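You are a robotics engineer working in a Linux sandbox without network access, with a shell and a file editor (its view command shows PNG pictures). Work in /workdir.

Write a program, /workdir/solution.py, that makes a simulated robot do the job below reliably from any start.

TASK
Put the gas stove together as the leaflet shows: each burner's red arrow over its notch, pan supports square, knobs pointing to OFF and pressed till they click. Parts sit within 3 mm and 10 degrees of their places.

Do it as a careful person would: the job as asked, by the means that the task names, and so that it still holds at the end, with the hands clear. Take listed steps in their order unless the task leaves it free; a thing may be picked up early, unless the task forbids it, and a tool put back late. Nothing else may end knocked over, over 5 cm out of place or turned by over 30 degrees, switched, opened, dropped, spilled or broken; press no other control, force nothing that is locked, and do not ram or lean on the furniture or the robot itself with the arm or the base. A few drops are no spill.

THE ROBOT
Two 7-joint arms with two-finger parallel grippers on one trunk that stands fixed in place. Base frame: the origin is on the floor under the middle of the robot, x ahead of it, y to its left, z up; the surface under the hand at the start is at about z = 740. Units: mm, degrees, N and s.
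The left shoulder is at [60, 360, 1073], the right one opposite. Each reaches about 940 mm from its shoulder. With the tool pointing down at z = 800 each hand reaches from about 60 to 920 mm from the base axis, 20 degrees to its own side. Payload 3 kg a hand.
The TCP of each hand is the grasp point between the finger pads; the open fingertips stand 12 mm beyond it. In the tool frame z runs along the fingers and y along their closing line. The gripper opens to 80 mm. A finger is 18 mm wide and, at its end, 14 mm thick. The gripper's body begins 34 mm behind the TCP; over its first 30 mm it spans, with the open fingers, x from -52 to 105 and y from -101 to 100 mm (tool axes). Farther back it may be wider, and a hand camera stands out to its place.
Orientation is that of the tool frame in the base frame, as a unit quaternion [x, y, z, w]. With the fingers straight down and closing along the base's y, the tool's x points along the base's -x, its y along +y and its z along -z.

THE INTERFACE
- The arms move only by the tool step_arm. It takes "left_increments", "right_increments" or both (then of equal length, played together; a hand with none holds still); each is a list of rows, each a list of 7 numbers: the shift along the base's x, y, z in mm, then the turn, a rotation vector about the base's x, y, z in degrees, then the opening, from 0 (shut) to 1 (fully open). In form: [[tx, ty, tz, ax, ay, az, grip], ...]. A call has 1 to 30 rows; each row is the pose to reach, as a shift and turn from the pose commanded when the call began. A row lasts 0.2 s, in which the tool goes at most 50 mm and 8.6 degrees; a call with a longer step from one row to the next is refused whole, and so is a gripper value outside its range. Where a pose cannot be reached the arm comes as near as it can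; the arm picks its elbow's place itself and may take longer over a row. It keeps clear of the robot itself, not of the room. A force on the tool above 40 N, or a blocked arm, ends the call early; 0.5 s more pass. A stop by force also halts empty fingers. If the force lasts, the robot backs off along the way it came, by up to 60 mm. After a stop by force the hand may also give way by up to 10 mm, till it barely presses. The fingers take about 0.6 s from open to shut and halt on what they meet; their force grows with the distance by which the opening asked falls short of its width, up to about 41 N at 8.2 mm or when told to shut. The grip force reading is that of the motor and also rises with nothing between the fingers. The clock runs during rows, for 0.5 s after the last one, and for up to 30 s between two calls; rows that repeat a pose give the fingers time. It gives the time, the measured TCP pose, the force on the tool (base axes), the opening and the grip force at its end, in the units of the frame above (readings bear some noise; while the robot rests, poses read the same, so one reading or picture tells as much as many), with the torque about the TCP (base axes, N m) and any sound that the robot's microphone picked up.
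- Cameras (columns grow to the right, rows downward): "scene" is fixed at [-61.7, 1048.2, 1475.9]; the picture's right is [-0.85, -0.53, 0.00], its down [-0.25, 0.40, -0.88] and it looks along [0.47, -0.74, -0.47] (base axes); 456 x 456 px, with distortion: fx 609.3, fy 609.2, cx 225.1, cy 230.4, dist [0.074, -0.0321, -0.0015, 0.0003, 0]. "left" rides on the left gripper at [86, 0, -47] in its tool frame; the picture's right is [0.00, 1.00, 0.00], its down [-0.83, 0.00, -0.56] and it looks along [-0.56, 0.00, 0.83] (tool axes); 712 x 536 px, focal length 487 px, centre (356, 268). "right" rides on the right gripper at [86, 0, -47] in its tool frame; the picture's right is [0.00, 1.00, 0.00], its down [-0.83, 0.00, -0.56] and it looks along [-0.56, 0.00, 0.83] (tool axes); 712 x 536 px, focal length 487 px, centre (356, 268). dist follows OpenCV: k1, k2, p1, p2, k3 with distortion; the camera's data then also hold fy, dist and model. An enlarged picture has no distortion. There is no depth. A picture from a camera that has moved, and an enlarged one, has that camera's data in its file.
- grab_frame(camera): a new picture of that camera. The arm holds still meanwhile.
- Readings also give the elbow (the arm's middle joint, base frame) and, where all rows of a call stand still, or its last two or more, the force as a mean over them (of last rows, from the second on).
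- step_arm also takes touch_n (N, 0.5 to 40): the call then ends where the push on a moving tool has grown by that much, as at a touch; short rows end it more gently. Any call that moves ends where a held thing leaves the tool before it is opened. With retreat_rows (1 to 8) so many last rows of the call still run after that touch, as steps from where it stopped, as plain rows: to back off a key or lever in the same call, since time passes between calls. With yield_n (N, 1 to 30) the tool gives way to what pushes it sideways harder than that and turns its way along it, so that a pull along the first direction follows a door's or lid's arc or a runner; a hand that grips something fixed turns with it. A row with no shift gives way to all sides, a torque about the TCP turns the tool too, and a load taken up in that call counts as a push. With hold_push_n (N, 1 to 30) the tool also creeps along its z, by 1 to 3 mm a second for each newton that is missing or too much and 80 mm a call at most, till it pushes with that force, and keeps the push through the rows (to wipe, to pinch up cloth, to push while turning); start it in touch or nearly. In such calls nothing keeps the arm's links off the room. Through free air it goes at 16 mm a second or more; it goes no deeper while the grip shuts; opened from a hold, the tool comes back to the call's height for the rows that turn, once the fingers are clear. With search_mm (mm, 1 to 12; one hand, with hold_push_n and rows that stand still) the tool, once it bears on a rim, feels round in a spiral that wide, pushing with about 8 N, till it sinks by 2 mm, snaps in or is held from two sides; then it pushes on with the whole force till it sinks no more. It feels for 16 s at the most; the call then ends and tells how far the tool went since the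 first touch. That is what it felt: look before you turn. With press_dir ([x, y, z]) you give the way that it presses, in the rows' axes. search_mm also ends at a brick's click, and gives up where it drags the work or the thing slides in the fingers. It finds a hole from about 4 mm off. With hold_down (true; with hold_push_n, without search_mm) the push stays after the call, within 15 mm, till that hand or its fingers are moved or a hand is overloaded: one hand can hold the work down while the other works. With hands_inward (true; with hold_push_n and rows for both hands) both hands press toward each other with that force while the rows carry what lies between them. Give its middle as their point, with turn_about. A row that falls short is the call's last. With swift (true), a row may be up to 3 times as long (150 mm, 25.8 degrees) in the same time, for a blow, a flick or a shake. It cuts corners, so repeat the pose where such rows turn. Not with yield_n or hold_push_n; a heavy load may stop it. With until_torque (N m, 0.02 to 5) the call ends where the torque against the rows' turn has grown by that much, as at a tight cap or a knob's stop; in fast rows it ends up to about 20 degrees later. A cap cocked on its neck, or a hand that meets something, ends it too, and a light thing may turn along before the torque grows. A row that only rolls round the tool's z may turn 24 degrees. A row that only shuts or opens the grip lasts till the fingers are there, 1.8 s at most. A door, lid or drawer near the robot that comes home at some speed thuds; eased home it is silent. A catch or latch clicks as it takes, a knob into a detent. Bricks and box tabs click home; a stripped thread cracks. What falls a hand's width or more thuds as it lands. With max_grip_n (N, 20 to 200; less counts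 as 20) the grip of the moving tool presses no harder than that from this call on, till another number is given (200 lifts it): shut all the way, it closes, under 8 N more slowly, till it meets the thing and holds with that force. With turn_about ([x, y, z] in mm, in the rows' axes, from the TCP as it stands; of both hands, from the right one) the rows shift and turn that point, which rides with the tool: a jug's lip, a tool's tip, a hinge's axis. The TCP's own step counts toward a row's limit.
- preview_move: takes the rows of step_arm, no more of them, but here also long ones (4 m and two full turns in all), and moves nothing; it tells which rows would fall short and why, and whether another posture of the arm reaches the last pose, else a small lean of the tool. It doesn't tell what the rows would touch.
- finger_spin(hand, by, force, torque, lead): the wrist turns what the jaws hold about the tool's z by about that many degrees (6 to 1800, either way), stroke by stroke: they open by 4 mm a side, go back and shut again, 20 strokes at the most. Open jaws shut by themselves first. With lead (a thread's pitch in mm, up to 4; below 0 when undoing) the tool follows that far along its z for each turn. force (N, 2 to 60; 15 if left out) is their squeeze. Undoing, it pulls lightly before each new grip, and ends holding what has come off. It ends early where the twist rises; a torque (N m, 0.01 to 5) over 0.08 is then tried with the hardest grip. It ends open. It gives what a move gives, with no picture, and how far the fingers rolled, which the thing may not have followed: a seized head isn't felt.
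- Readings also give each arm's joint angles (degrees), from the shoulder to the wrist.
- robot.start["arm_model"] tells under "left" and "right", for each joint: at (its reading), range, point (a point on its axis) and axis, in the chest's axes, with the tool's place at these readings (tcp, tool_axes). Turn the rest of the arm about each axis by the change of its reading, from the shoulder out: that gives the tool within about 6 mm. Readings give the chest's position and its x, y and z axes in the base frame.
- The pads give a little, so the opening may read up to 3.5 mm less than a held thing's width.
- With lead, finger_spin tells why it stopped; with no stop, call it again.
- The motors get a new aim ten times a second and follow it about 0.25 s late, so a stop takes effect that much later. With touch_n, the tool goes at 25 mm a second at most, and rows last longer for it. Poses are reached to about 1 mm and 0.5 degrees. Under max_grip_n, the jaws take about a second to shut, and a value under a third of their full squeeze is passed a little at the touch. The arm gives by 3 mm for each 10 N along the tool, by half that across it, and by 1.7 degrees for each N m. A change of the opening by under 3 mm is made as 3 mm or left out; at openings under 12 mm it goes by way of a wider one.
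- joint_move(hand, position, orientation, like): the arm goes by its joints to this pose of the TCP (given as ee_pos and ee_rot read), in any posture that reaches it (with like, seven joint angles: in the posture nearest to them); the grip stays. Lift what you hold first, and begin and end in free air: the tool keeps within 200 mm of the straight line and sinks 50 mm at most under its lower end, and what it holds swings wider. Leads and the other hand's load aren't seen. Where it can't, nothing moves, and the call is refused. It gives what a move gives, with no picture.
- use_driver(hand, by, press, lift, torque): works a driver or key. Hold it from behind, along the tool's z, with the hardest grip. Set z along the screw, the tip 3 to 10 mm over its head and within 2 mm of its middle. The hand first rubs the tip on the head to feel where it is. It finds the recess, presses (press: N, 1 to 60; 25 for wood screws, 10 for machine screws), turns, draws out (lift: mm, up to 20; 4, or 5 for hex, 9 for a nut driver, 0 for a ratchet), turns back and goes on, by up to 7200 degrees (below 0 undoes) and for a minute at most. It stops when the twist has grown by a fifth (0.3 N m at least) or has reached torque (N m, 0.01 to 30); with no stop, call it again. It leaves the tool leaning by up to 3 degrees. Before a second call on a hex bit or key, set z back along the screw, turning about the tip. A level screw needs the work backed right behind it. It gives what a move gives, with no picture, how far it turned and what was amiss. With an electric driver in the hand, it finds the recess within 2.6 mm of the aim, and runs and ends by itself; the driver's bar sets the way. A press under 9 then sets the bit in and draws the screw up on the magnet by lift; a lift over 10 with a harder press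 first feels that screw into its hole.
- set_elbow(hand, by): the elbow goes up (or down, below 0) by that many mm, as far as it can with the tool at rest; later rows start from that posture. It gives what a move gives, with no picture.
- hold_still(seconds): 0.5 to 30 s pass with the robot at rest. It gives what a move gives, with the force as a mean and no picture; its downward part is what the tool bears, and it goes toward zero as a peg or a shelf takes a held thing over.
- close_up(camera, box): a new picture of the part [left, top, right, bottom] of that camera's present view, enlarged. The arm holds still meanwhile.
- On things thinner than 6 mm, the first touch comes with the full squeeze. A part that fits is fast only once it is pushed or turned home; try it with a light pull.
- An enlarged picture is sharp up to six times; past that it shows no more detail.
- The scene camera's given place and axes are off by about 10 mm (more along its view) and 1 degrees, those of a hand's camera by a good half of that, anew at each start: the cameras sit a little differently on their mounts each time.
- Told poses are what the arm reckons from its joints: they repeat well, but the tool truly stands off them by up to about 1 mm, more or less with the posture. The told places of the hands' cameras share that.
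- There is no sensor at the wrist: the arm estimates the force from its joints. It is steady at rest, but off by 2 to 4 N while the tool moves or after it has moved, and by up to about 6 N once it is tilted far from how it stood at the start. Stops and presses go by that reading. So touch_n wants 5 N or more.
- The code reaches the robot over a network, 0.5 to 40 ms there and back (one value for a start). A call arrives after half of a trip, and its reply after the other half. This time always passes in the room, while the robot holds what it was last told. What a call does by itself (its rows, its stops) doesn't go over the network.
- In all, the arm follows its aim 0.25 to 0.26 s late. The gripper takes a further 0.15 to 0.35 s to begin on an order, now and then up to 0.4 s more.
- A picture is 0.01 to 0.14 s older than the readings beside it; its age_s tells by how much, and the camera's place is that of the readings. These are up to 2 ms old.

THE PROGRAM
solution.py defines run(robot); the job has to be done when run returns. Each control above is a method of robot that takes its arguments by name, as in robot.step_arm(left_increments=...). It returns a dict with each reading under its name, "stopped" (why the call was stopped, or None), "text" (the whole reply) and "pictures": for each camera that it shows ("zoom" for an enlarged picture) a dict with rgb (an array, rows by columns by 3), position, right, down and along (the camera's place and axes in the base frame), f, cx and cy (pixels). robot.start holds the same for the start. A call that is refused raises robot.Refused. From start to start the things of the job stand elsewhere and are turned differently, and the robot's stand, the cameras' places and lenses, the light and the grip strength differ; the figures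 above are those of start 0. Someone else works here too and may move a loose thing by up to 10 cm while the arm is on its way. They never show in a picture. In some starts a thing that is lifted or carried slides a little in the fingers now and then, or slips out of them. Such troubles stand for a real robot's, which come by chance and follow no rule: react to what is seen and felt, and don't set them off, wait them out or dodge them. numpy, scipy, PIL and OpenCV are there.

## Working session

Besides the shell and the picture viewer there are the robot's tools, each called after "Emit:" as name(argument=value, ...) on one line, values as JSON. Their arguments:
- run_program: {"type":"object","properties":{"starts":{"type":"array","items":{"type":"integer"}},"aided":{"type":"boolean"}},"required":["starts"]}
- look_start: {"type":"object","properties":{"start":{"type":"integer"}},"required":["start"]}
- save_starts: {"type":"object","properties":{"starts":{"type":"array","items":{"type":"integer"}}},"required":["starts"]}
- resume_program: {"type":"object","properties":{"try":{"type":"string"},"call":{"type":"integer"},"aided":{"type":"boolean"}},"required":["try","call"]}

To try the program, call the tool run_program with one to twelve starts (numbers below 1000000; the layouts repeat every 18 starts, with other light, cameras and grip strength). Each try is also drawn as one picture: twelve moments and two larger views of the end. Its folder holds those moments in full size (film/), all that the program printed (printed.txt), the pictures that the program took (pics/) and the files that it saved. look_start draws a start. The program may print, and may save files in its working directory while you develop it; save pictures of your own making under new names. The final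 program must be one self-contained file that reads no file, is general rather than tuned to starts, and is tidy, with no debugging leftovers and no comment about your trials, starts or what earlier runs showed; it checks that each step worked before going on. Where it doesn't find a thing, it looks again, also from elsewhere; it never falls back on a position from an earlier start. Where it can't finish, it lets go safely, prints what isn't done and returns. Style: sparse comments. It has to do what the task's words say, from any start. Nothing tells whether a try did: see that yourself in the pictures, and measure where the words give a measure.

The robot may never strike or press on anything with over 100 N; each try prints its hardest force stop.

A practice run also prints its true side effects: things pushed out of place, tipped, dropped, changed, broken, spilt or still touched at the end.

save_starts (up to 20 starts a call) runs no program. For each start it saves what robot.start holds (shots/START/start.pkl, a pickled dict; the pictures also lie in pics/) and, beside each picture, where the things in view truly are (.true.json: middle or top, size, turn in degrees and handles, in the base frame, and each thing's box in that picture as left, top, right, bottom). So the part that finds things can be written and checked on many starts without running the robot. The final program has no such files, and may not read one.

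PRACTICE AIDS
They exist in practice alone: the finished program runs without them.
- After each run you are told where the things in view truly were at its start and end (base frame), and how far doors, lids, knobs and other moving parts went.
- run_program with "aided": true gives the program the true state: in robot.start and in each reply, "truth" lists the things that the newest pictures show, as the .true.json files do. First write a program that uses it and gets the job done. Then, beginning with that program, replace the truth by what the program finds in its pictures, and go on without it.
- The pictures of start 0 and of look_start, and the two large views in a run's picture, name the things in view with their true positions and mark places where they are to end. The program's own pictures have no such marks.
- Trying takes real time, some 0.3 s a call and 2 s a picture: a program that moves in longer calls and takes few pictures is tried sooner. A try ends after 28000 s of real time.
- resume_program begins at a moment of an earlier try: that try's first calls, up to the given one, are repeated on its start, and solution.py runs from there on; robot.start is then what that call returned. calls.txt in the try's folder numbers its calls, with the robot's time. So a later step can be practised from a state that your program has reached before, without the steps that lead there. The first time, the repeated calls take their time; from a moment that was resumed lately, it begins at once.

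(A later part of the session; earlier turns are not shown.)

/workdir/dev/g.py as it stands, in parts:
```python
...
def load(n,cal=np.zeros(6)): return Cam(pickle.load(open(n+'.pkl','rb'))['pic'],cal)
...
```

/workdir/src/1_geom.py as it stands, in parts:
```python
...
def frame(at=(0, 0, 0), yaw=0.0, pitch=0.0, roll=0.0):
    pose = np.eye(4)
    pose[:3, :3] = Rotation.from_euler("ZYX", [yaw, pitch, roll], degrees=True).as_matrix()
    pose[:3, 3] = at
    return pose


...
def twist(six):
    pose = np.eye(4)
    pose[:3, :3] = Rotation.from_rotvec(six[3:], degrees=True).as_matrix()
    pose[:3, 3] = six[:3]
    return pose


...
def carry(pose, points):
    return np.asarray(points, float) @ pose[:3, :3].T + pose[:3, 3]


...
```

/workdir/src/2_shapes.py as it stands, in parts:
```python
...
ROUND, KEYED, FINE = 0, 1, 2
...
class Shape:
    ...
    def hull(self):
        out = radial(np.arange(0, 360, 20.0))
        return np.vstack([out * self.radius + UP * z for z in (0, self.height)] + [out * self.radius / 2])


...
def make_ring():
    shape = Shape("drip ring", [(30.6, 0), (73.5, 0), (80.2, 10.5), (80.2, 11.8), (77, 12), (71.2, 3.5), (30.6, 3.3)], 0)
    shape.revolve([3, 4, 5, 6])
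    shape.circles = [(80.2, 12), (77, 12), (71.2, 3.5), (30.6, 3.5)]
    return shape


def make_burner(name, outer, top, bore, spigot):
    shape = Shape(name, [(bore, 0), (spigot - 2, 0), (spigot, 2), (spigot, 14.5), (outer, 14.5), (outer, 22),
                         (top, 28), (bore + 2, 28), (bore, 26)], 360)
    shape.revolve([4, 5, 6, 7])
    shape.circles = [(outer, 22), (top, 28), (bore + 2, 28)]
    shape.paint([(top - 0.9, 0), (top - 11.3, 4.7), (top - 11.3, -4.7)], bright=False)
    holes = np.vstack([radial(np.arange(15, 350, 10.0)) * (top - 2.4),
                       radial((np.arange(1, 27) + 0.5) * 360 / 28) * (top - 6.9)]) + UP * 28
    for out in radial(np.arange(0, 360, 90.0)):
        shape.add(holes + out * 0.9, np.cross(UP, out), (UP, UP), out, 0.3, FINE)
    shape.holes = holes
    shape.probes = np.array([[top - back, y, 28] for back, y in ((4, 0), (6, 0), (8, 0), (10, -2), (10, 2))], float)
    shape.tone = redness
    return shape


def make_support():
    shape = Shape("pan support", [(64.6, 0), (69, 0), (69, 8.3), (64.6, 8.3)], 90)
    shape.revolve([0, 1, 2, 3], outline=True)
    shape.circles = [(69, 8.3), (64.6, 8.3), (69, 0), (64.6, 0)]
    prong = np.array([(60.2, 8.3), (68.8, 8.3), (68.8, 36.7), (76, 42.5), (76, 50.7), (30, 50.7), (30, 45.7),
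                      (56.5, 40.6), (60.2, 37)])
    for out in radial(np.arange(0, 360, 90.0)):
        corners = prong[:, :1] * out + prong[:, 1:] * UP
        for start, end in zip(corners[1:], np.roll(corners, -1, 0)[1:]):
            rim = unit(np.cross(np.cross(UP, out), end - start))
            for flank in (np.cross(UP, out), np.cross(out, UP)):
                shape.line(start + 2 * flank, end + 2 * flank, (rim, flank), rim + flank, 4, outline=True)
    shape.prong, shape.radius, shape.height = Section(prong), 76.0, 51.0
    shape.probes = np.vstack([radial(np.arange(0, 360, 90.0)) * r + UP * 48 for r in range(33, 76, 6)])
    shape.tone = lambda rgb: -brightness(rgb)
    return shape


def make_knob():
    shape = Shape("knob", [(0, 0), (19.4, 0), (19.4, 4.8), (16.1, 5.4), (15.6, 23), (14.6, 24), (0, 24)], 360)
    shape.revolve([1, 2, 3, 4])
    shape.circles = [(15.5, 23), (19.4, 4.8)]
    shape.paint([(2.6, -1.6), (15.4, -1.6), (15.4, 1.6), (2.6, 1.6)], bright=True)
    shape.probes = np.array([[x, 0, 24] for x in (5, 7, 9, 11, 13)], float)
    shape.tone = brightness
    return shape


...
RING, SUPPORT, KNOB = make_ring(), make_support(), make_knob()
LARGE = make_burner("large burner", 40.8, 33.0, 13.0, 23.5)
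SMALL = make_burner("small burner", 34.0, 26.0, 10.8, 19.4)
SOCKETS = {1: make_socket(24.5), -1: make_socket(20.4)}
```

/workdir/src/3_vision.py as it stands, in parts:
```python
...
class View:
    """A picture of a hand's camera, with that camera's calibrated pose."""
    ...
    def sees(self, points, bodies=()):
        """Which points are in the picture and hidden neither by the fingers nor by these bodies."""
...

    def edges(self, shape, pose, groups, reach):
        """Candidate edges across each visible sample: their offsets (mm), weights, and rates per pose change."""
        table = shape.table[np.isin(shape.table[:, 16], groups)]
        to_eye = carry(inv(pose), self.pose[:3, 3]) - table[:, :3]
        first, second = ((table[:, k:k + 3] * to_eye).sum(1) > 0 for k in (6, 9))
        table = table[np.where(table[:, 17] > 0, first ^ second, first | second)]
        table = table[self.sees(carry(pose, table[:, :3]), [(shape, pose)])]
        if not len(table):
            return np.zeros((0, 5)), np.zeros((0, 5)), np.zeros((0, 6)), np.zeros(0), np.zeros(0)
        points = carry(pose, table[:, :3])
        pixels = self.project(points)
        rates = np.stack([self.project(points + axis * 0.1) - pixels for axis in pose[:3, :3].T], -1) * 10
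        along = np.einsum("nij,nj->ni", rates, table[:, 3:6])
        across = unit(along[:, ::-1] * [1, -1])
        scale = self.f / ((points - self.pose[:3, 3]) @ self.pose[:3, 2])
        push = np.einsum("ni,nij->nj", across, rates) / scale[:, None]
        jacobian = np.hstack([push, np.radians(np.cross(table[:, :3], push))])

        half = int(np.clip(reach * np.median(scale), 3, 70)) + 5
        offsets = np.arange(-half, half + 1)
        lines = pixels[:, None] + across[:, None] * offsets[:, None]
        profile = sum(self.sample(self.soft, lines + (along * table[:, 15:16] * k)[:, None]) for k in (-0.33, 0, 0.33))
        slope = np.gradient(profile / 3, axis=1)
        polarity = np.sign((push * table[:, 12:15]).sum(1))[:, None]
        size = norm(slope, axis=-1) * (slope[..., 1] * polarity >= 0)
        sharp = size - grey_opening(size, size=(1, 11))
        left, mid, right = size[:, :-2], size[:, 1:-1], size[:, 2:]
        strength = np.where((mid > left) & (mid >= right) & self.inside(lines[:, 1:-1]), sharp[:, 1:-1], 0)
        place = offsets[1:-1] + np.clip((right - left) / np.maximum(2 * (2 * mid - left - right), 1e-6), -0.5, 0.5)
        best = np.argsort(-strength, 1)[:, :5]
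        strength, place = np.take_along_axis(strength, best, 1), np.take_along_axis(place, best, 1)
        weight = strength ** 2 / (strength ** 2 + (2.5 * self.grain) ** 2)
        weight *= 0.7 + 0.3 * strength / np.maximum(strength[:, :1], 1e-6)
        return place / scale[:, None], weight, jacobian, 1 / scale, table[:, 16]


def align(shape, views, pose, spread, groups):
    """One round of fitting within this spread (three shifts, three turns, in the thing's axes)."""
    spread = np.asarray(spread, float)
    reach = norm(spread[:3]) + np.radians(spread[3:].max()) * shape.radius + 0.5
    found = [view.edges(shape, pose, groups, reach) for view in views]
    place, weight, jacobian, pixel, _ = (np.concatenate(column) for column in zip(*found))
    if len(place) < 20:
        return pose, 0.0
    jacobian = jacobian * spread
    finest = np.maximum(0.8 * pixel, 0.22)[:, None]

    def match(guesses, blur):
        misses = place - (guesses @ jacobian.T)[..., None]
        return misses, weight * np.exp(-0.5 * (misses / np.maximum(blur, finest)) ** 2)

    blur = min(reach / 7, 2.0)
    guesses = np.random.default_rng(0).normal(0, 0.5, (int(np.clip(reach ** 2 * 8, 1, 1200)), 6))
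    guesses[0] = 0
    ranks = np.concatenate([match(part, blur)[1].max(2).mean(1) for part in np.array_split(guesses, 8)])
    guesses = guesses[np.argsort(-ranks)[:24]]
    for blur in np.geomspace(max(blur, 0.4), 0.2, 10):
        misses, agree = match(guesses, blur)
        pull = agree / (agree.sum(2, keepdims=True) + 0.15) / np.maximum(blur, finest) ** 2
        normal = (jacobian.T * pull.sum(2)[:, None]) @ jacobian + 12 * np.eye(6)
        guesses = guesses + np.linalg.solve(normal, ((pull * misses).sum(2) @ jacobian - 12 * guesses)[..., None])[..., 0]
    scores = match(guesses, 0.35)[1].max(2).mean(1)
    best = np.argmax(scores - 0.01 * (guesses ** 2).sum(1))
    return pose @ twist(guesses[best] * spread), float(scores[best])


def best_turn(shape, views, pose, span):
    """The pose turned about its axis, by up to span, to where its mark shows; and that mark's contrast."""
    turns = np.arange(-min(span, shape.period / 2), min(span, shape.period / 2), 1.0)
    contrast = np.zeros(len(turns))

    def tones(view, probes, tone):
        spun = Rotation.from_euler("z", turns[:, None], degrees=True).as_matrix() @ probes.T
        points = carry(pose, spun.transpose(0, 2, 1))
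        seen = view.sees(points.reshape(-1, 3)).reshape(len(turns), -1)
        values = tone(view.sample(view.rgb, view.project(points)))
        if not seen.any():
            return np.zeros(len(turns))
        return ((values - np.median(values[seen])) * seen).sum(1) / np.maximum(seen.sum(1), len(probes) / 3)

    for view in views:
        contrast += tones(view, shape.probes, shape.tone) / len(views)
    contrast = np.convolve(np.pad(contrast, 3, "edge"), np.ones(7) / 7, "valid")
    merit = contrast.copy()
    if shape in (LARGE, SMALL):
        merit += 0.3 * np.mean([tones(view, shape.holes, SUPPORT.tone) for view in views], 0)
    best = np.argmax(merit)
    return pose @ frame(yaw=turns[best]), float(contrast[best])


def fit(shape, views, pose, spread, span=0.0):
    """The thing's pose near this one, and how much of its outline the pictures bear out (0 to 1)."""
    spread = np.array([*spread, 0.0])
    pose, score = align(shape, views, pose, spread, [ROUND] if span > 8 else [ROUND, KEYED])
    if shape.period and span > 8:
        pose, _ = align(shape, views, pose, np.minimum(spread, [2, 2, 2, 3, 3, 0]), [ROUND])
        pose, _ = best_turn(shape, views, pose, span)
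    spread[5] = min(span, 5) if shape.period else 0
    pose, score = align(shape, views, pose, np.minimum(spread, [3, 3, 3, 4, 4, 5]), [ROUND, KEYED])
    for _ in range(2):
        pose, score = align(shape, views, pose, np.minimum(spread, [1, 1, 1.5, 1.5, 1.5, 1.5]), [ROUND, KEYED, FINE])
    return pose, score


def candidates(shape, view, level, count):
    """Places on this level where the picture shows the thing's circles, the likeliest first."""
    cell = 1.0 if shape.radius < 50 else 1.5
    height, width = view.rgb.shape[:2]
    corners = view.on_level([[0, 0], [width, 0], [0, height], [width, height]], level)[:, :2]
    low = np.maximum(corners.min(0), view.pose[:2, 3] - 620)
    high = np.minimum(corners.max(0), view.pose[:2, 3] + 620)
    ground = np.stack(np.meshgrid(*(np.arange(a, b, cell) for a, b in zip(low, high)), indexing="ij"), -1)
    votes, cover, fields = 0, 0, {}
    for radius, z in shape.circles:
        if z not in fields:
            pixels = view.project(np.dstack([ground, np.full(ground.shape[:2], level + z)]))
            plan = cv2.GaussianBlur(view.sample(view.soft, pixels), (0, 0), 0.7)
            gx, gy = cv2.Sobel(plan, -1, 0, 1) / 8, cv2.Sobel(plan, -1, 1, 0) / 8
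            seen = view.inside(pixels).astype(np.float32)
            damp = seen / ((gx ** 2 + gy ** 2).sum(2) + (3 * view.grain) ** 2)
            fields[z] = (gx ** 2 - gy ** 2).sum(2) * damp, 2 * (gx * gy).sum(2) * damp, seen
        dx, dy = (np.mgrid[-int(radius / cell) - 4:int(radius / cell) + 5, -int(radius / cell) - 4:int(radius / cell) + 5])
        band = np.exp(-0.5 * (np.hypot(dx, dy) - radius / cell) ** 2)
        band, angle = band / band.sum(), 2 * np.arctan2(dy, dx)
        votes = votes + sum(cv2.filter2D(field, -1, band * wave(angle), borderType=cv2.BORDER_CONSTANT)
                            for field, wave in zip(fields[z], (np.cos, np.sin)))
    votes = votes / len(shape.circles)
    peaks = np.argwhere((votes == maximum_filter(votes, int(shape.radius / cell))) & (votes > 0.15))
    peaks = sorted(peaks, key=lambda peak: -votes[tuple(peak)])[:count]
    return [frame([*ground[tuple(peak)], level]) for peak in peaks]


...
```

View /workdir/dev/a.png

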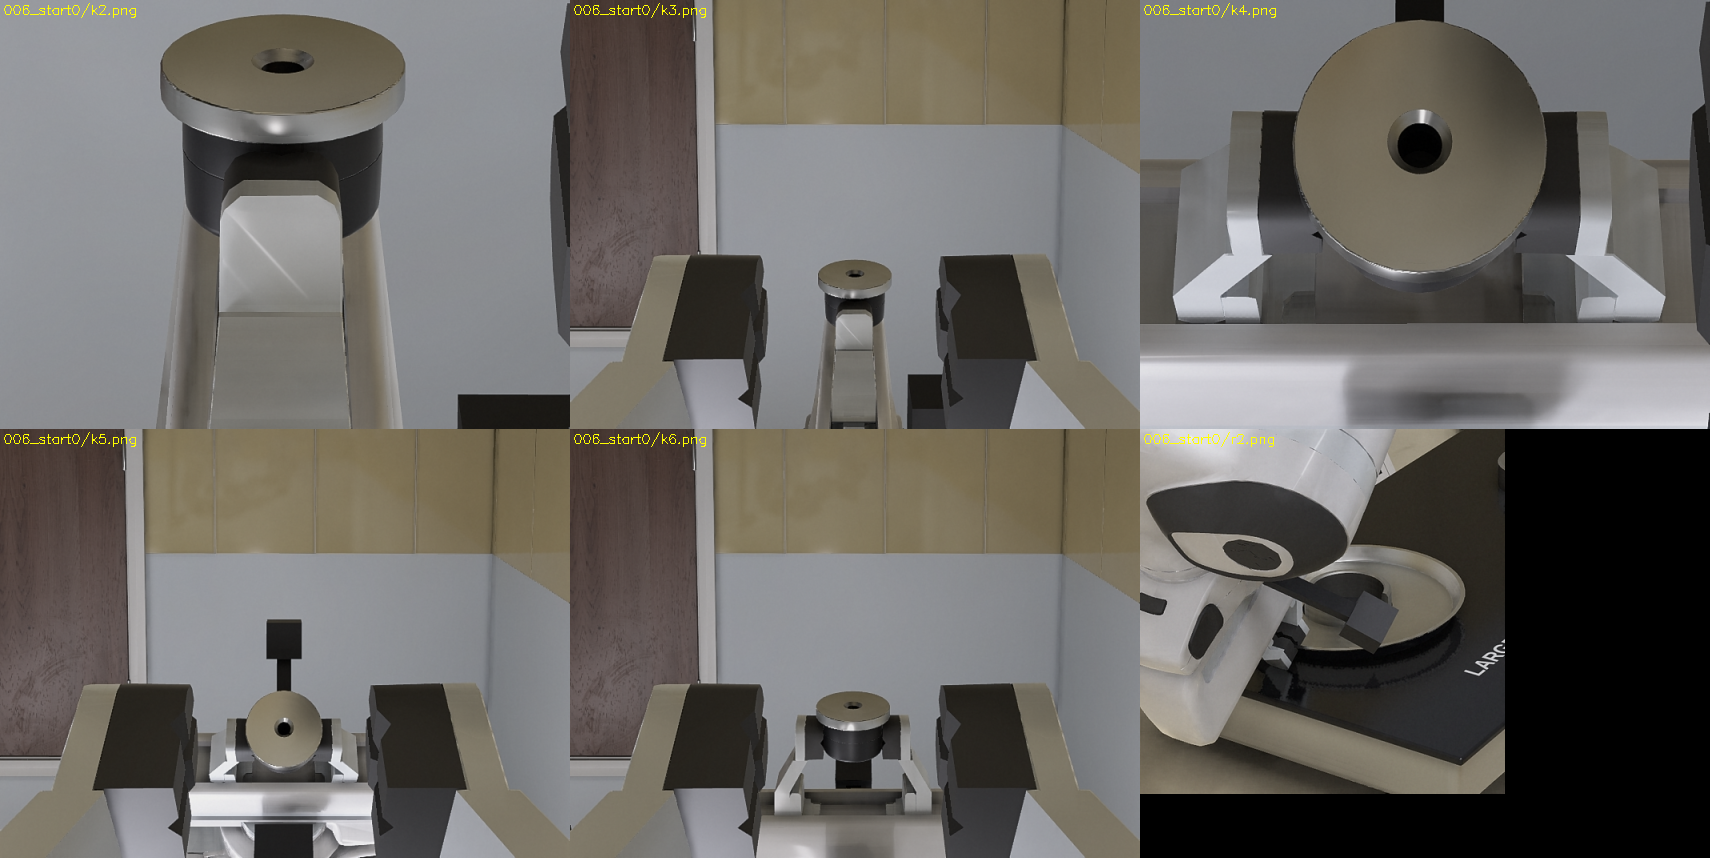

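```bash
cd /workdir && python3 - <<'E'
import re
p='src/2_shapes.py'; s=open(p).read()
s=s.replace('[(30.6, 0), (73.5, 0), (80.2, 10.5), (80.2, 11.8), (77, 12), (71.2, 3.5), (30.6, 3.3)]','[(30.5, 0), (73.5, 0), (80.2, 10.5), (80.2, 11.8), (77, 12), (71.1, 3.4), (30.5, 3)]')
s=s.replace('(spigot, 14.5), (outer, 14.5)','(spigot, 13.4), (outer, 13.4)').replace('"small burner", 34.0','"small burner", 33.9')
s=s.replace('+ UP * 28\n','+ UP * 27.8\n')
s=s.replace('[(64.6, 0), (69, 0), (69, 8.3), (64.6, 8.3)]','[(64.8, 0), (68.8, 0), (68.8, 8.8), (64.8, 8.8)]').replace('[(69, 8.3), (64.6, 8.3), (69, 0), (64.6, 0)]','[(68.8, 8.8), (64.8, 8.8), (68.8, 0), (64.8, 0)]').replace('(60.2, 8.3), (68.8, 8.3)','(60.2, 8.8), (68.8, 8.8)')
s=s.replace('[(0, 0), (19.4, 0), (19.4, 4.8), (16.1, 5.4), (15.6, 23), (14.6, 24), (0, 24)]','[(0, 0), (19.3, 0), (19.3, 5), (16, 5.2), (15.4, 23), (14.6, 24.1), (0, 24.1)]')
s=s.replace('[(2.6, -1.6), (15.4, -1.6), (15.4, 1.6), (2.6, 1.6)]','[(1.8, -1.6), (15.8, -1.6), (15.8, 1.6), (1.8, 1.6)]')
open(p,'w').write(s)
p='src/3_vision.py'; s=open(p).read()
a=s.index('def align('); b=s.index('def best_turn(')
t=s[a:b]
t=t.replace('def align(shape, views, pose, spread, groups):','def align(shape, views, pose, spread, groups, pivot):')
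t=t.replace('(three shifts, three turns, in the thing\'s axes)','(three shifts, three turns about the pivot, in the thing\'s axes)')
t=t.replace('* shape.radius + 0.5','* (shape.radius + norm(pivot[:2])) + 0.5').replace('view.edges(shape, pose, groups, reach)','view.edges(shape, pose, groups, reach, pivot)')
t=t.replace('return pose @ twist(guesses[best] * spread), float','return pose @ frame(pivot) @ twist(guesses[best] * spread) @ frame(-pivot), float')
t=t.replace('place, weight, jacobian, pixel, _ =','place, weight, jacobian, pixel =')
s=s[:a]+t+s[b:]
s=s.replace('def edges(self, shape, pose, groups, reach):','def edges(self, shape, pose, groups, reach, pivot):').replace('np.cross(table[:, :3], push)','np.cross(table[:, :3] - pivot, push)')
s=s.replace('np.zeros((0, 6)), np.zeros(0), np.zeros(0)','np.zeros((0, 6)), np.zeros(0)').replace('jacobian, 1 / scale, table[:, 16]','jacobian, 1 / scale')
a=s.index('def fit('); b=s.index('def candidates(')
s=s[:a]+'''def fit(shape, views, pose, shift, rise, tilt, turn, pivot=(0, 0, 0)):
    """The thing's pose within these bounds of this one, and how much of its outline the pictures bear out (0 to 1)."""
    pivot = np.array(pivot, float)
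    spread = np.array([shift, shift, rise, tilt, tilt, turn], float)
    if turn > 15:
        pose, _ = align(shape, views, pose, spread * [1, 1, 1, 1, 1, 0], [ROUND], pivot)
        spread = np.minimum(spread, [3, 3, 3, 4, 4, 5 if shape.period else 0])
        pose, _ = align(shape, views, pose, spread * [1, 1, 1, 1, 1, 0], [ROUND], pivot)
        if shape.period:
            pose, _ = best_turn(shape, views, pose, turn)
    else:
        pose, _ = align(shape, views, pose, spread, [ROUND, KEYED], pivot)
    pose, score = align(shape, views, pose, np.minimum(spread, [2.5, 2.5, 2.5, 3, 3, 5]), [ROUND, KEYED], pivot)
    for _ in range(2):
        pose, score = align(shape, views, pose, np.minimum(spread, 1.3), [ROUND, KEYED, FINE], pivot)
    return pose, score


'''+s[b:]
open(p,'w').write(s)
E
cat > dev/t3.py <<'E'
from lib import *
# candidates on the start pictures
rows=[]
for s in range(int(sys.argv[1]),int(sys.argv[2])):
    d=pickle.load(open('../shots/%d/start.pkl'%s,'rb'))
    for h in('left','right'):
        T=frame(d[h+'_ee_pos']); T[:3,:3]=Rotation.from_quat(d[h+'_ee_rot']).as_matrix()
        v=View(d['pictures'][h],np.zeros(6),T,80)
        truth=json.load(open('../shots/%d/pics/000_%s.true.json'%(s,h)))['things']
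        t0=time.time(); out=[]
        for sh,key in((RING,'ring'),(SUPPORT,'support'),(LARGE,'large'),(SMALL,'small'),(KNOB,'knob')):
            tr=[np.array(t['centre'][:2]) for t in truth if key in t['name']]
            seen=set()
            for c in candidates(sh,v,740,4):
                p,sc=fit(sh,[v],c,5,.1,.1,180)
                con=best_turn(sh,[v],p,180)[1] if sh.period else 0
                k=[i for i,t in enumerate(tr) if norm(t-p[:2,3])<18]; seen|=set(k)
                vis=v.sees(carry(p,sh.hull())).mean()
                out.append('%s%s %.2f c%.2f v%.1f'%(key,'*' if k else '',sc,con,vis))
            for i,t in enumerate(tr):
                if i not in seen: out.append('MISS %s v%.1f'%(key,v.sees(carry(frame([*t,740]),sh.hull())).mean()))
        print(s,h,'%.1fs'%(time.time()-t0),' | '.join(out))
E
cd dev && python3 t3.py 0 8; df -h /workdir; ls ../runs/006_start0/pics; ls ../runs/003_start0/pics
```

```text
0 left 3.0s ring 0.20 c0.00 v1.0 | ring 0.24 c0.00 v1.0 | ring 0.25 c0.00 v1.0 | ring 0.33 c0.00 v0.3 | MISS ring v0.3 | MISS ring v0.0 | support* 0.47 c0.91 v1.0 | support 0.16 c0.07 v0.9 | support 0.18 c0.01 v0.2 | support 0.11 c0.05 v0.8 | MISS support v0.0 | large 0.15 c0.00 v1.0 | large 0.20 c0.02 v1.0 | large 0.13 c0.00 v1.0 | large 0.21 c0.02 v0.8 | MISS large v0.0 | small 0.26 c0.02 v1.0 | small 0.13 c0.00 v1.0 | small 0.13 c0.00 v1.0 | small 0.20 c0.00 v1.0 | MISS small v0.0 | knob 0.29 c0.08 v1.0 | knob 0.33 c0.25 v0.9 | knob 0.28 c0.06 v1.0 | knob 0.32 c0.01 v1.0 | MISS knob v0.0 | MISS knob v0.0
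0 right 2.9s ring 0.26 c0.00 v0.9 | ring 0.27 c0.00 v1.0 | ring 0.19 c0.00 v1.0 | ring 0.23 c0.00 v1.0 | MISS ring v0.0 | MISS ring v0.0 | support* 0.53 c1.12 v0.8 | support 0.19 c0.44 v1.0 | support 0.18 c0.53 v1.0 | support 0.10 c0.06 v1.0 | MISS support v0.0 | large 0.22 c0.00 v1.0 | large 0.17 c0.02 v1.0 | large 0.23 c0.00 v1.0 | large 0.21 c0.03 v1.0 | MISS large v0.0 | small 0.21 c0.01 v1.0 | small 0.24 c0.01 v1.0 | small 0.24 c0.14 v1.0 | small 0.22 c0.01 v1.0 | MISS small v0.0 | knob 0.36 c0.29 v1.0 | knob 0.28 c0.18 v1.0 | knob 0.38 c0.29 v1.0 | knob 0.49 c0.05 v0.9 | MISS knob v0.0 | MISS knob v0.0
1 left 2.6s ring* 0.76 c0.00 v0.8 | ring 0.27 c0.00 v1.0 | ring 0.16 c0.00 v1.0 | ring 0.27 c0.00 v0.6 | MISS ring v0.0 | support* 0.65 c1.12 v1.0 | support 0.23 c0.05 v0.8 | support 0.19 c-0.10 v1.0 | support 0.14 c-0.32 v1.0 | MISS support v0.0 | large 0.23 c0.00 v1.0 | large 0.25 c0.05 v1.0 | large 0.29 c0.04 v0.7 | large 0.13 c0.00 v1.0 | MISS large v0.0 | small 0.29 c0.02 v0.8 | small 0.18 c0.01 v1.0 | small 0.28 c0.01 v1.0 | small 0.11 c0.00 v1.0 | MISS small v0.0 | knob 0.36 c0.65 v1.0 | knob 0.48 c0.06 v1.0 | knob 0.16 c0.01 v1.0 | knob 0.18 c0.02 v1.0 | MISS knob v0.0 | MISS knob v0.0
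1 right 2.7s ring 0.21 c0.00 v1.0 | ring 0.27 c0.00 v1.0 | ring 0.16 c0.00 v1.0 | ring 0.18 c0.00 v1.0 | MISS ring v0.0 | MISS ring v0.1 | support* 0.83 c1.08 v0.9 | support 0.21 c0.47 v1.0 | support 0.19 c0.40 v1.0 | support 0.13 c0.43 v1.0 | MISS support v0.0 | large 0.21 c0.00 v1.0 | large 0.25 c0.04 v0.8 | large 0.13 c0.00 v1.0 | large 0.24 c0.09 v1.0 | MISS large v0.0 | small 0.22 c0.00 v1.0 | small 0.29 c0.07 v0.8 | small 0.24 c0.10 v1.0 | small 0.21 c0.14 v1.0 | MISS small v0.0 | knob 0.40 c0.16 v1.0 | knob 0.34 c0.39 v1.0 | knob 0.44 c0.37 v0.7 | knob 0.25 c1.03 v1.0 | MISS knob v0.0 | MISS knob v0.0
2 left 2.5s ring* 0.49 c0.00 v0.9 | ring 0.24 c0.00 v1.0 | ring 0.25 c0.00 v0.8 | ring 0.16 c0.00 v1.0 | MISS ring v0.0 | support* 0.53 c1.16 v1.0 | support 0.14 c0.09 v1.0 | support 0.13 c0.01 v1.0 | support 0.10 c0.21 v1.0 | MISS support v0.0 | large 0.22 c0.01 v1.0 | large 0.13 c0.00 v1.0 | large* 0.73 c0.29 v0.4 | large 0.09 c0.02 v1.0 | small 0.23 c0.00 v1.0 | small 0.10 c0.00 v1.0 | small 0.13 c0.00 v1.0 | small 0.14 c0.00 v1.0 | MISS small v0.0 | knob 0.20 c0.01 v1.0 | knob 0.12 c0.02 v1.0 | knob 0.29 c0.11 v1.0 | knob 0.26 c0.39 v1.0 | MISS knob v0.0 | MISS knob v0.0
2 right 2.6s ring 0.36 c0.00 v0.5 | ring 0.18 c0.00 v1.0 | ring 0.17 c0.00 v1.0 | ring 0.29 c0.00 v1.0 | MISS ring v0.0 | MISS ring v0.1 | support* 0.82 c0.85 v0.4 | support 0.17 c0.17 v0.5 | support 0.13 c-0.09 v1.0 | support* 0.71 c0.10 v0.1 | large 0.21 c0.02 v1.0 | large* 0.76 c0.35 v0.7 | large 0.23 c0.01 v1.0 | large 0.27 c0.00 v1.0 | small* 0.87 c0.42 v1.0 | small 0.21 c0.01 v1.0 | small 0.23 c0.00 v1.0 | small 0.13 c0.00 v0.9 | knob* 0.73 c1.32 v1.0 | knob* 0.68 c1.54 v1.0 | knob 0.42 c0.26 v1.0 | knob 0.42 c0.23 v1.0
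3 left 2.6s ring* 0.52 c0.00 v1.0 | ring 0.26 c0.00 v1.0 | ring 0.26 c0.00 v0.5 | ring 0.29 c0.00 v0.9 | MISS ring v0.0 | support* 0.72 c0.94 v1.0 | support 0.18 c0.05 v1.0 | support 0.19 c0.02 v0.4 | support 0.18 c0.17 v0.5 | MISS support v0.0 | large* 0.73 c0.38 v0.9 | large 0.23 c0.01 v1.0 | large 0.14 c0.00 v1.0 | large 0.18 c0.00 v1.0 | small 0.21 c0.01 v1.0 | small 0.19 c0.05 v1.0 | small 0.11 c0.00 v1.0 | small 0.11 c0.01 v1.0 | MISS small v0.0 | knob 0.39 c0.21 v1.0 | knob 0.29 c0.29 v1.0 | knob 0.20 c0.01 v1.0 | knob 0.22 c0.18 v0.8 | MISS knob v0.0 | MISS knob v0.0
3 right 2.7s ring 0.18 c0.00 v1.0 | ring 0.28 c0.00 v1.0 | ring 0.15 c0.00 v1.0 | ring 0.20 c0.00 v1.0 | MISS ring v0.0 | MISS ring v0.0 | support* 0.55 c0.93 v0.9 | support 0.21 c0.46 v1.0 | support 0.12 c0.29 v0.8 | support 0.20 c0.63 v0.8 | MISS support v0.0 | large 0.18 c0.02 v1.0 | large 0.21 c0.02 v1.0 | large 0.25 c0.09 v1.0 | large 0.23 c0.13 v1.0 | MISS large v0.1 | small 0.23 c0.04 v1.0 | small 0.22 c0.02 v1.0 | small 0.31 c0.04 v1.0 | small 0.25 c0.15 v1.0 | MISS small v0.0 | knob* 0.62 c1.25 v1.0 | knob* 0.60 c1.42 v1.0 | knob 0.34 c0.32 v1.0 | knob 0.43 c0.22 v1.0
4 left 2.7s ring* 0.51 c0.00 v1.0 | ring 0.24 c0.00 v1.0 | ring 0.30 c0.00 v0.5 | ring 0.15 c0.00 v1.0 | MISS ring v0.0 | support* 0.55 c0.85 v1.0 | support 0.19 c0.08 v1.0 | support 0.19 c0.06 v0.9 | support 0.19 c0.55 v0.4 | MISS support v0.0 | large 0.21 c0.01 v1.0 | large 0.25 c0.00 v0.5 | large 0.13 c0.00 v1.0 | large 0.15 c0.01 v1.0 | MISS large v0.0 | small 0.21 c0.01 v1.0 | small 0.25 c0.01 v0.7 | small 0.12 c0.00 v1.0 | small 0.10 c0.00 v1.0 | MISS small v0.0 | knob 0.17 c0.01 v1.0 | knob 0.11 c0.02 v1.0 | knob 0.26 c0.05 v1.0 | knob 0.26 c0.50 v1.0 | MISS knob v0.0 | MISS knob v0.0
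4 right 2.7s ring 0.32 c0.00 v1.0 | ring 0.32 c0.00 v0.6 | ring 0.16 c0.00 v0.9 | ring 0.20 c0.00 v1.0 | MISS ring v0.0 | MISS ring v0.1 | support 0.47 c0.78 v0.5 | support 0.19 c0.41 v1.0 | support 0.15 c0.29 v1.0 | support 0.23 c0.54 v1.0 | MISS support v0.0 | MISS support v0.5 | large 0.20 c0.01 v1.0 | large 0.23 c0.03 v1.0 | large 0.24 c0.03 v1.0 | large 0.22 c0.06 v1.0 | MISS large v0.0 | small 0.19 c0.01 v1.0 | small 0.19 c0.02 v1.0 | small 0.30 c0.02 v1.0 | small 0.27 c0.06 v1.0 | MISS small v0.1 | knob 0.49 c0.30 v1.0 | knob 0.50 c0.10 v1.0 | knob 0.26 c0.11 v1.0 | knob 0.31 c0.14 v1.0 | MISS knob v0.0 | MISS knob v0.0
5 left 2.6s ring 0.26 c0.00 v1.0 | ring 0.13 c0.00 v1.0 | ring 0.18 c0.00 v0.6 | ring 0.00 c0.00 v0.0 | MISS ring v0.0 | MISS ring v0.0 | support* 0.51 c0.79 v1.0 | support 0.12 c-0.15 v0.9 | support 0.15 c0.13 v0.5 | support 0.09 c0.07 v1.0 | MISS support v0.0 | large 0.11 c0.00 v1.0 | large 0.10 c0.01 v1.0 | large 0.14 c0.00 v1.0 | large 0.17 c0.01 v0.9 | MISS large v0.0 | small 0.12 c0.00 v1.0 | small 0.11 c0.00 v1.0 | small 0.13 c0.01 v1.0 | small 0.18 c-0.00 v1.0 | MISS small v0.0 | knob 0.28 c0.08 v0.8 | knob 0.23 c0.07 v1.0 | knob 0.24 c0.05 v1.0 | knob 0.25 c0.04 v0.7 | MISS knob v0.0 | MISS knob v0.0
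5 right 2.2s ring 0.18 c0.00 v1.0 | ring* 0.48 c0.00 v0.4 | ring 0.27 c0.00 v1.0 | ring 0.15 c0.00 v1.0 | MISS ring v0.0 | support 0.35 c0.94 v0.9 | support 0.24 c0.05 v0.5 | support 0.24 c0.72 v1.0 | support 0.20 c0.37 v0.7 | MISS support v0.0 | MISS support v0.9 | large 0.20 c0.01 v1.0 | large 0.25 c0.07 v1.0 | large 0.25 c0.07 v1.0 | large 0.13 c0.00 v1.0 | MISS large v0.0 | small 0.25 c0.00 v1.0 | small 0.31 c0.03 v1.0 | small 0.25 c0.11 v1.0 | small 0.26 c0.16 v1.0 | MISS small v0.4 | knob* 0.64 c0.74 v0.6 | knob 0.49 c0.21 v1.0 | knob 0.27 c1.09 v1.0 | knob 0.34 c0.37 v1.0 | MISS knob v0.0
6 left 2.3s ring* 0.75 c0.00 v0.6 | ring 0.24 c0.00 v1.0 | ring 0.16 c0.00 v1.0 | ring 0.26 c0.00 v0.9 | MISS ring v0.0 | support* 0.51 c0.96 v1.0 | support 0.27 c0.11 v0.6 | support 0.10 c0.04 v1.0 | support 0.10 c0.13 v1.0 | MISS support v0.0 | large 0.23 c0.01 v1.0 | large 0.15 c0.00 v1.0 | large 0.22 c0.07 v0.9 | large 0.25 c0.03 v0.9 | MISS large v0.5 | small 0.21 c0.01 v1.0 | small 0.26 c0.01 v1.0 | small 0.25 c0.02 v0.9 | small 0.12 c0.00 v1.0 | MISS small v0.0 | knob 0.22 c0.05 v1.0 | knob 0.14 c0.02 v1.0 | knob 0.24 c0.04 v1.0 | knob 0.32 c0.03 v1.0 | MISS knob v0.1 | MISS knob v0.0
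6 right 2.3s ring 0.29 c0.00 v0.8 | ring 0.24 c0.00 v1.0 | ring 0.21 c0.00 v0.8 | ring 0.20 c0.00 v1.0 | MISS ring v0.0 | MISS ring v0.2 | support* 0.60 c1.12 v0.8 | support 0.20 c0.49 v1.0 | support 0.28 c0.07 v0.3 | support 0.15 c0.64 v1.0 | MISS support v0.0 | large 0.21 c0.02 v1.0 | large 0.22 c0.03 v1.0 | large 0.25 c0.06 v1.0 | large 0.22 c0.00 v1.0 | MISS large v0.0 | small 0.25 c0.01 v1.0 | small 0.19 c0.05 v1.0 | small 0.24 c0.13 v1.0 | small 0.22 c0.01 v1.0 | MISS small v0.0 | knob 0.44 c0.28 v1.0 | knob 0.54 c0.05 v0.9 | knob 0.44 c0.27 v1.0 | knob 0.24 c0.05 v1.0 | MISS knob v0.0 | MISS knob v0.0
7 left 2.4s ring 0.17 c0.00 v1.0 | ring 0.21 c0.00 v0.7 | ring 0.23 c0.00 v1.0 | ring 0.21 c0.00 v0.7 | MISS ring v0.0 | MISS ring v0.0 | support* 0.41 c0.76 v1.0 | support 0.17 c0.17 v0.9 | support 0.20 c-0.03 v1.0 | support 0.10 c0.09 v1.0 | MISS support v0.0 | large 0.20 c0.00 v0.9 | large 0.24 c0.04 v0.9 | large 0.13 c0.00 v1.0 | large 0.24 c0.05 v1.0 | MISS large v0.0 | small 0.19 c0.00 v1.0 | small 0.24 c0.02 v1.0 | small 0.27 c0.05 v0.9 | small 0.14 c0.00 v1.0 | MISS small v0.0 | knob 0.27 c0.06 v1.0 | knob 0.24 c0.06 v1.0 | knob 0.24 c0.05 v1.0 | knob 0.18 c0.12 v1.0 | MISS knob v0.0 | MISS knob v0.0
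7 right 2.5s ring 0.25 c0.00 v0.4 | ring 0.18 c0.00 v1.0 | ring 0.12 c0.00 v1.0 | ring 0.24 c0.00 v0.7 | MISS ring v0.0 | MISS ring v0.1 | support* 0.72 c0.31 v0.4 | support 0.09 c0.17 v1.0 | support 0.13 c0.02 v0.8 | support 0.12 c-0.08 v1.0 | MISS support v0.0 | large 0.23 c0.08 v1.0 | large 0.21 c0.01 v1.0 | large 0.20 c0.00 v0.9 | large 0.11 c0.00 v0.8 | MISS large v0.0 | small* 0.75 c0.41 v1.0 | small 0.24 c0.01 v1.0 | small 0.17 c0.00 v0.9 | small 0.11 c0.00 v1.0 | knob* 0.59 c1.26 v1.0 | knob* 0.56 c1.32 v1.0 | knob 0.43 c0.33 v1.0 | knob 0.25 c0.43 v1.0
Filesystem      Size  Used Avail Use% Mounted on
/dev/vda        252G  1.7G   80G   3% /
000_left.json
000_left.png
000_right.json
000_right.png
000_scene.json
000_scene.png
008_scene.json
008_scene.png
010_scene.json
010_scene.png
013_scene.json
013_scene.png
014_left.json
014_left.png
015_zoom.json
015_zoom.png
018_scene.json
018_scene.png
020_scene.json
020_scene.png
021_left.json
021_left.png
022_zoom.json
022_zoom.png
024_scene.json
024_scene.png
025_left.json
025_left.png
026_zoom.json
026_zoom.png
029_scene.json
029_scene.png
030_zoom.json
030_zoom.png
032_scene.json
032_scene.png
034_left.json
034_left.png
047_scene.json
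047_scene.png
050_scene.json
050_scene.png
054_scene.json
054_scene.png
055_left.json
055_left.png
057_scene.json
057_scene.png
058_left.json
058_left.png
062_scene.json
062_scene.png
064_left.json
064_left.png
067_left.json
067_left.png
074_scene.json
074_scene.png
077_scene.json
077_scene.png
080_scene.json
080_scene.png
081_left.json
081_left.png
082_zoom.json
082_zoom.png
087_scene.json
087_scene.png
091_left.json
091_left.png
093_scene.json
093_scene.png
096_scene.json
096_scene.png
098_left.json
098_left.png
103_right.json
103_right.png
107_scene.json
107_scene.png
109_right.json
109_right.png
110_scene.json
110_scene.png
115_zoom.json
115_zoom.png
116_zoom.json
116_zoom.png
119_zoom.json
119_zoom.png
120_zoom.json
120_zoom.png
124_zoom.json
124_zoom.png
129_scene.json
129_scene.png
133_scene.json
133_scene.png
137_right.json
137_right.png
138_scene.json
138_scene.png
140_scene.json
140_scene.png
142_scene.json
142_scene.png
144_scene.json
144_scene.png
146_scene.json
146_scene.png
148_scene.json
148_scene.png
150_scene.json
150_scene.png
152_scene.json
152_scene.png
154_scene.json
154_scene.png
156_scene.json
156_scene.png
158_scene.json
158_scene.png
160_scene.json
160_scene.png
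163_scene.json
163_scene.png
164_right.json
164_right.png
000_left.json
000_left.png
000_right.json
000_right.png
000_scene.json
000_scene.png
002_right.json
002_right.png
003_zoom.json
003_zoom.png
004_zoom.json
004_zoom.png
005_zoom.json
005_zoom.png
006_zoom.json
006_zoom.png
008_right.json
008_right.png
009_zoom.json
009_zoom.png
012_right.json
012_right.png
013_zoom.json
013_zoom.png
015_right.json
015_right.png
016_zoom.json
016_zoom.png
018_right.json
018_right.png
019_zoom.json
019_zoom.png
021_right.json
021_right.png
022_zoom.json
022_zoom.png
025_right.json
025_right.png
026_zoom.json
026_zoom.png
028_right.json
028_right.png
030_right.json
030_right.png
033_right.json
033_right.png
```

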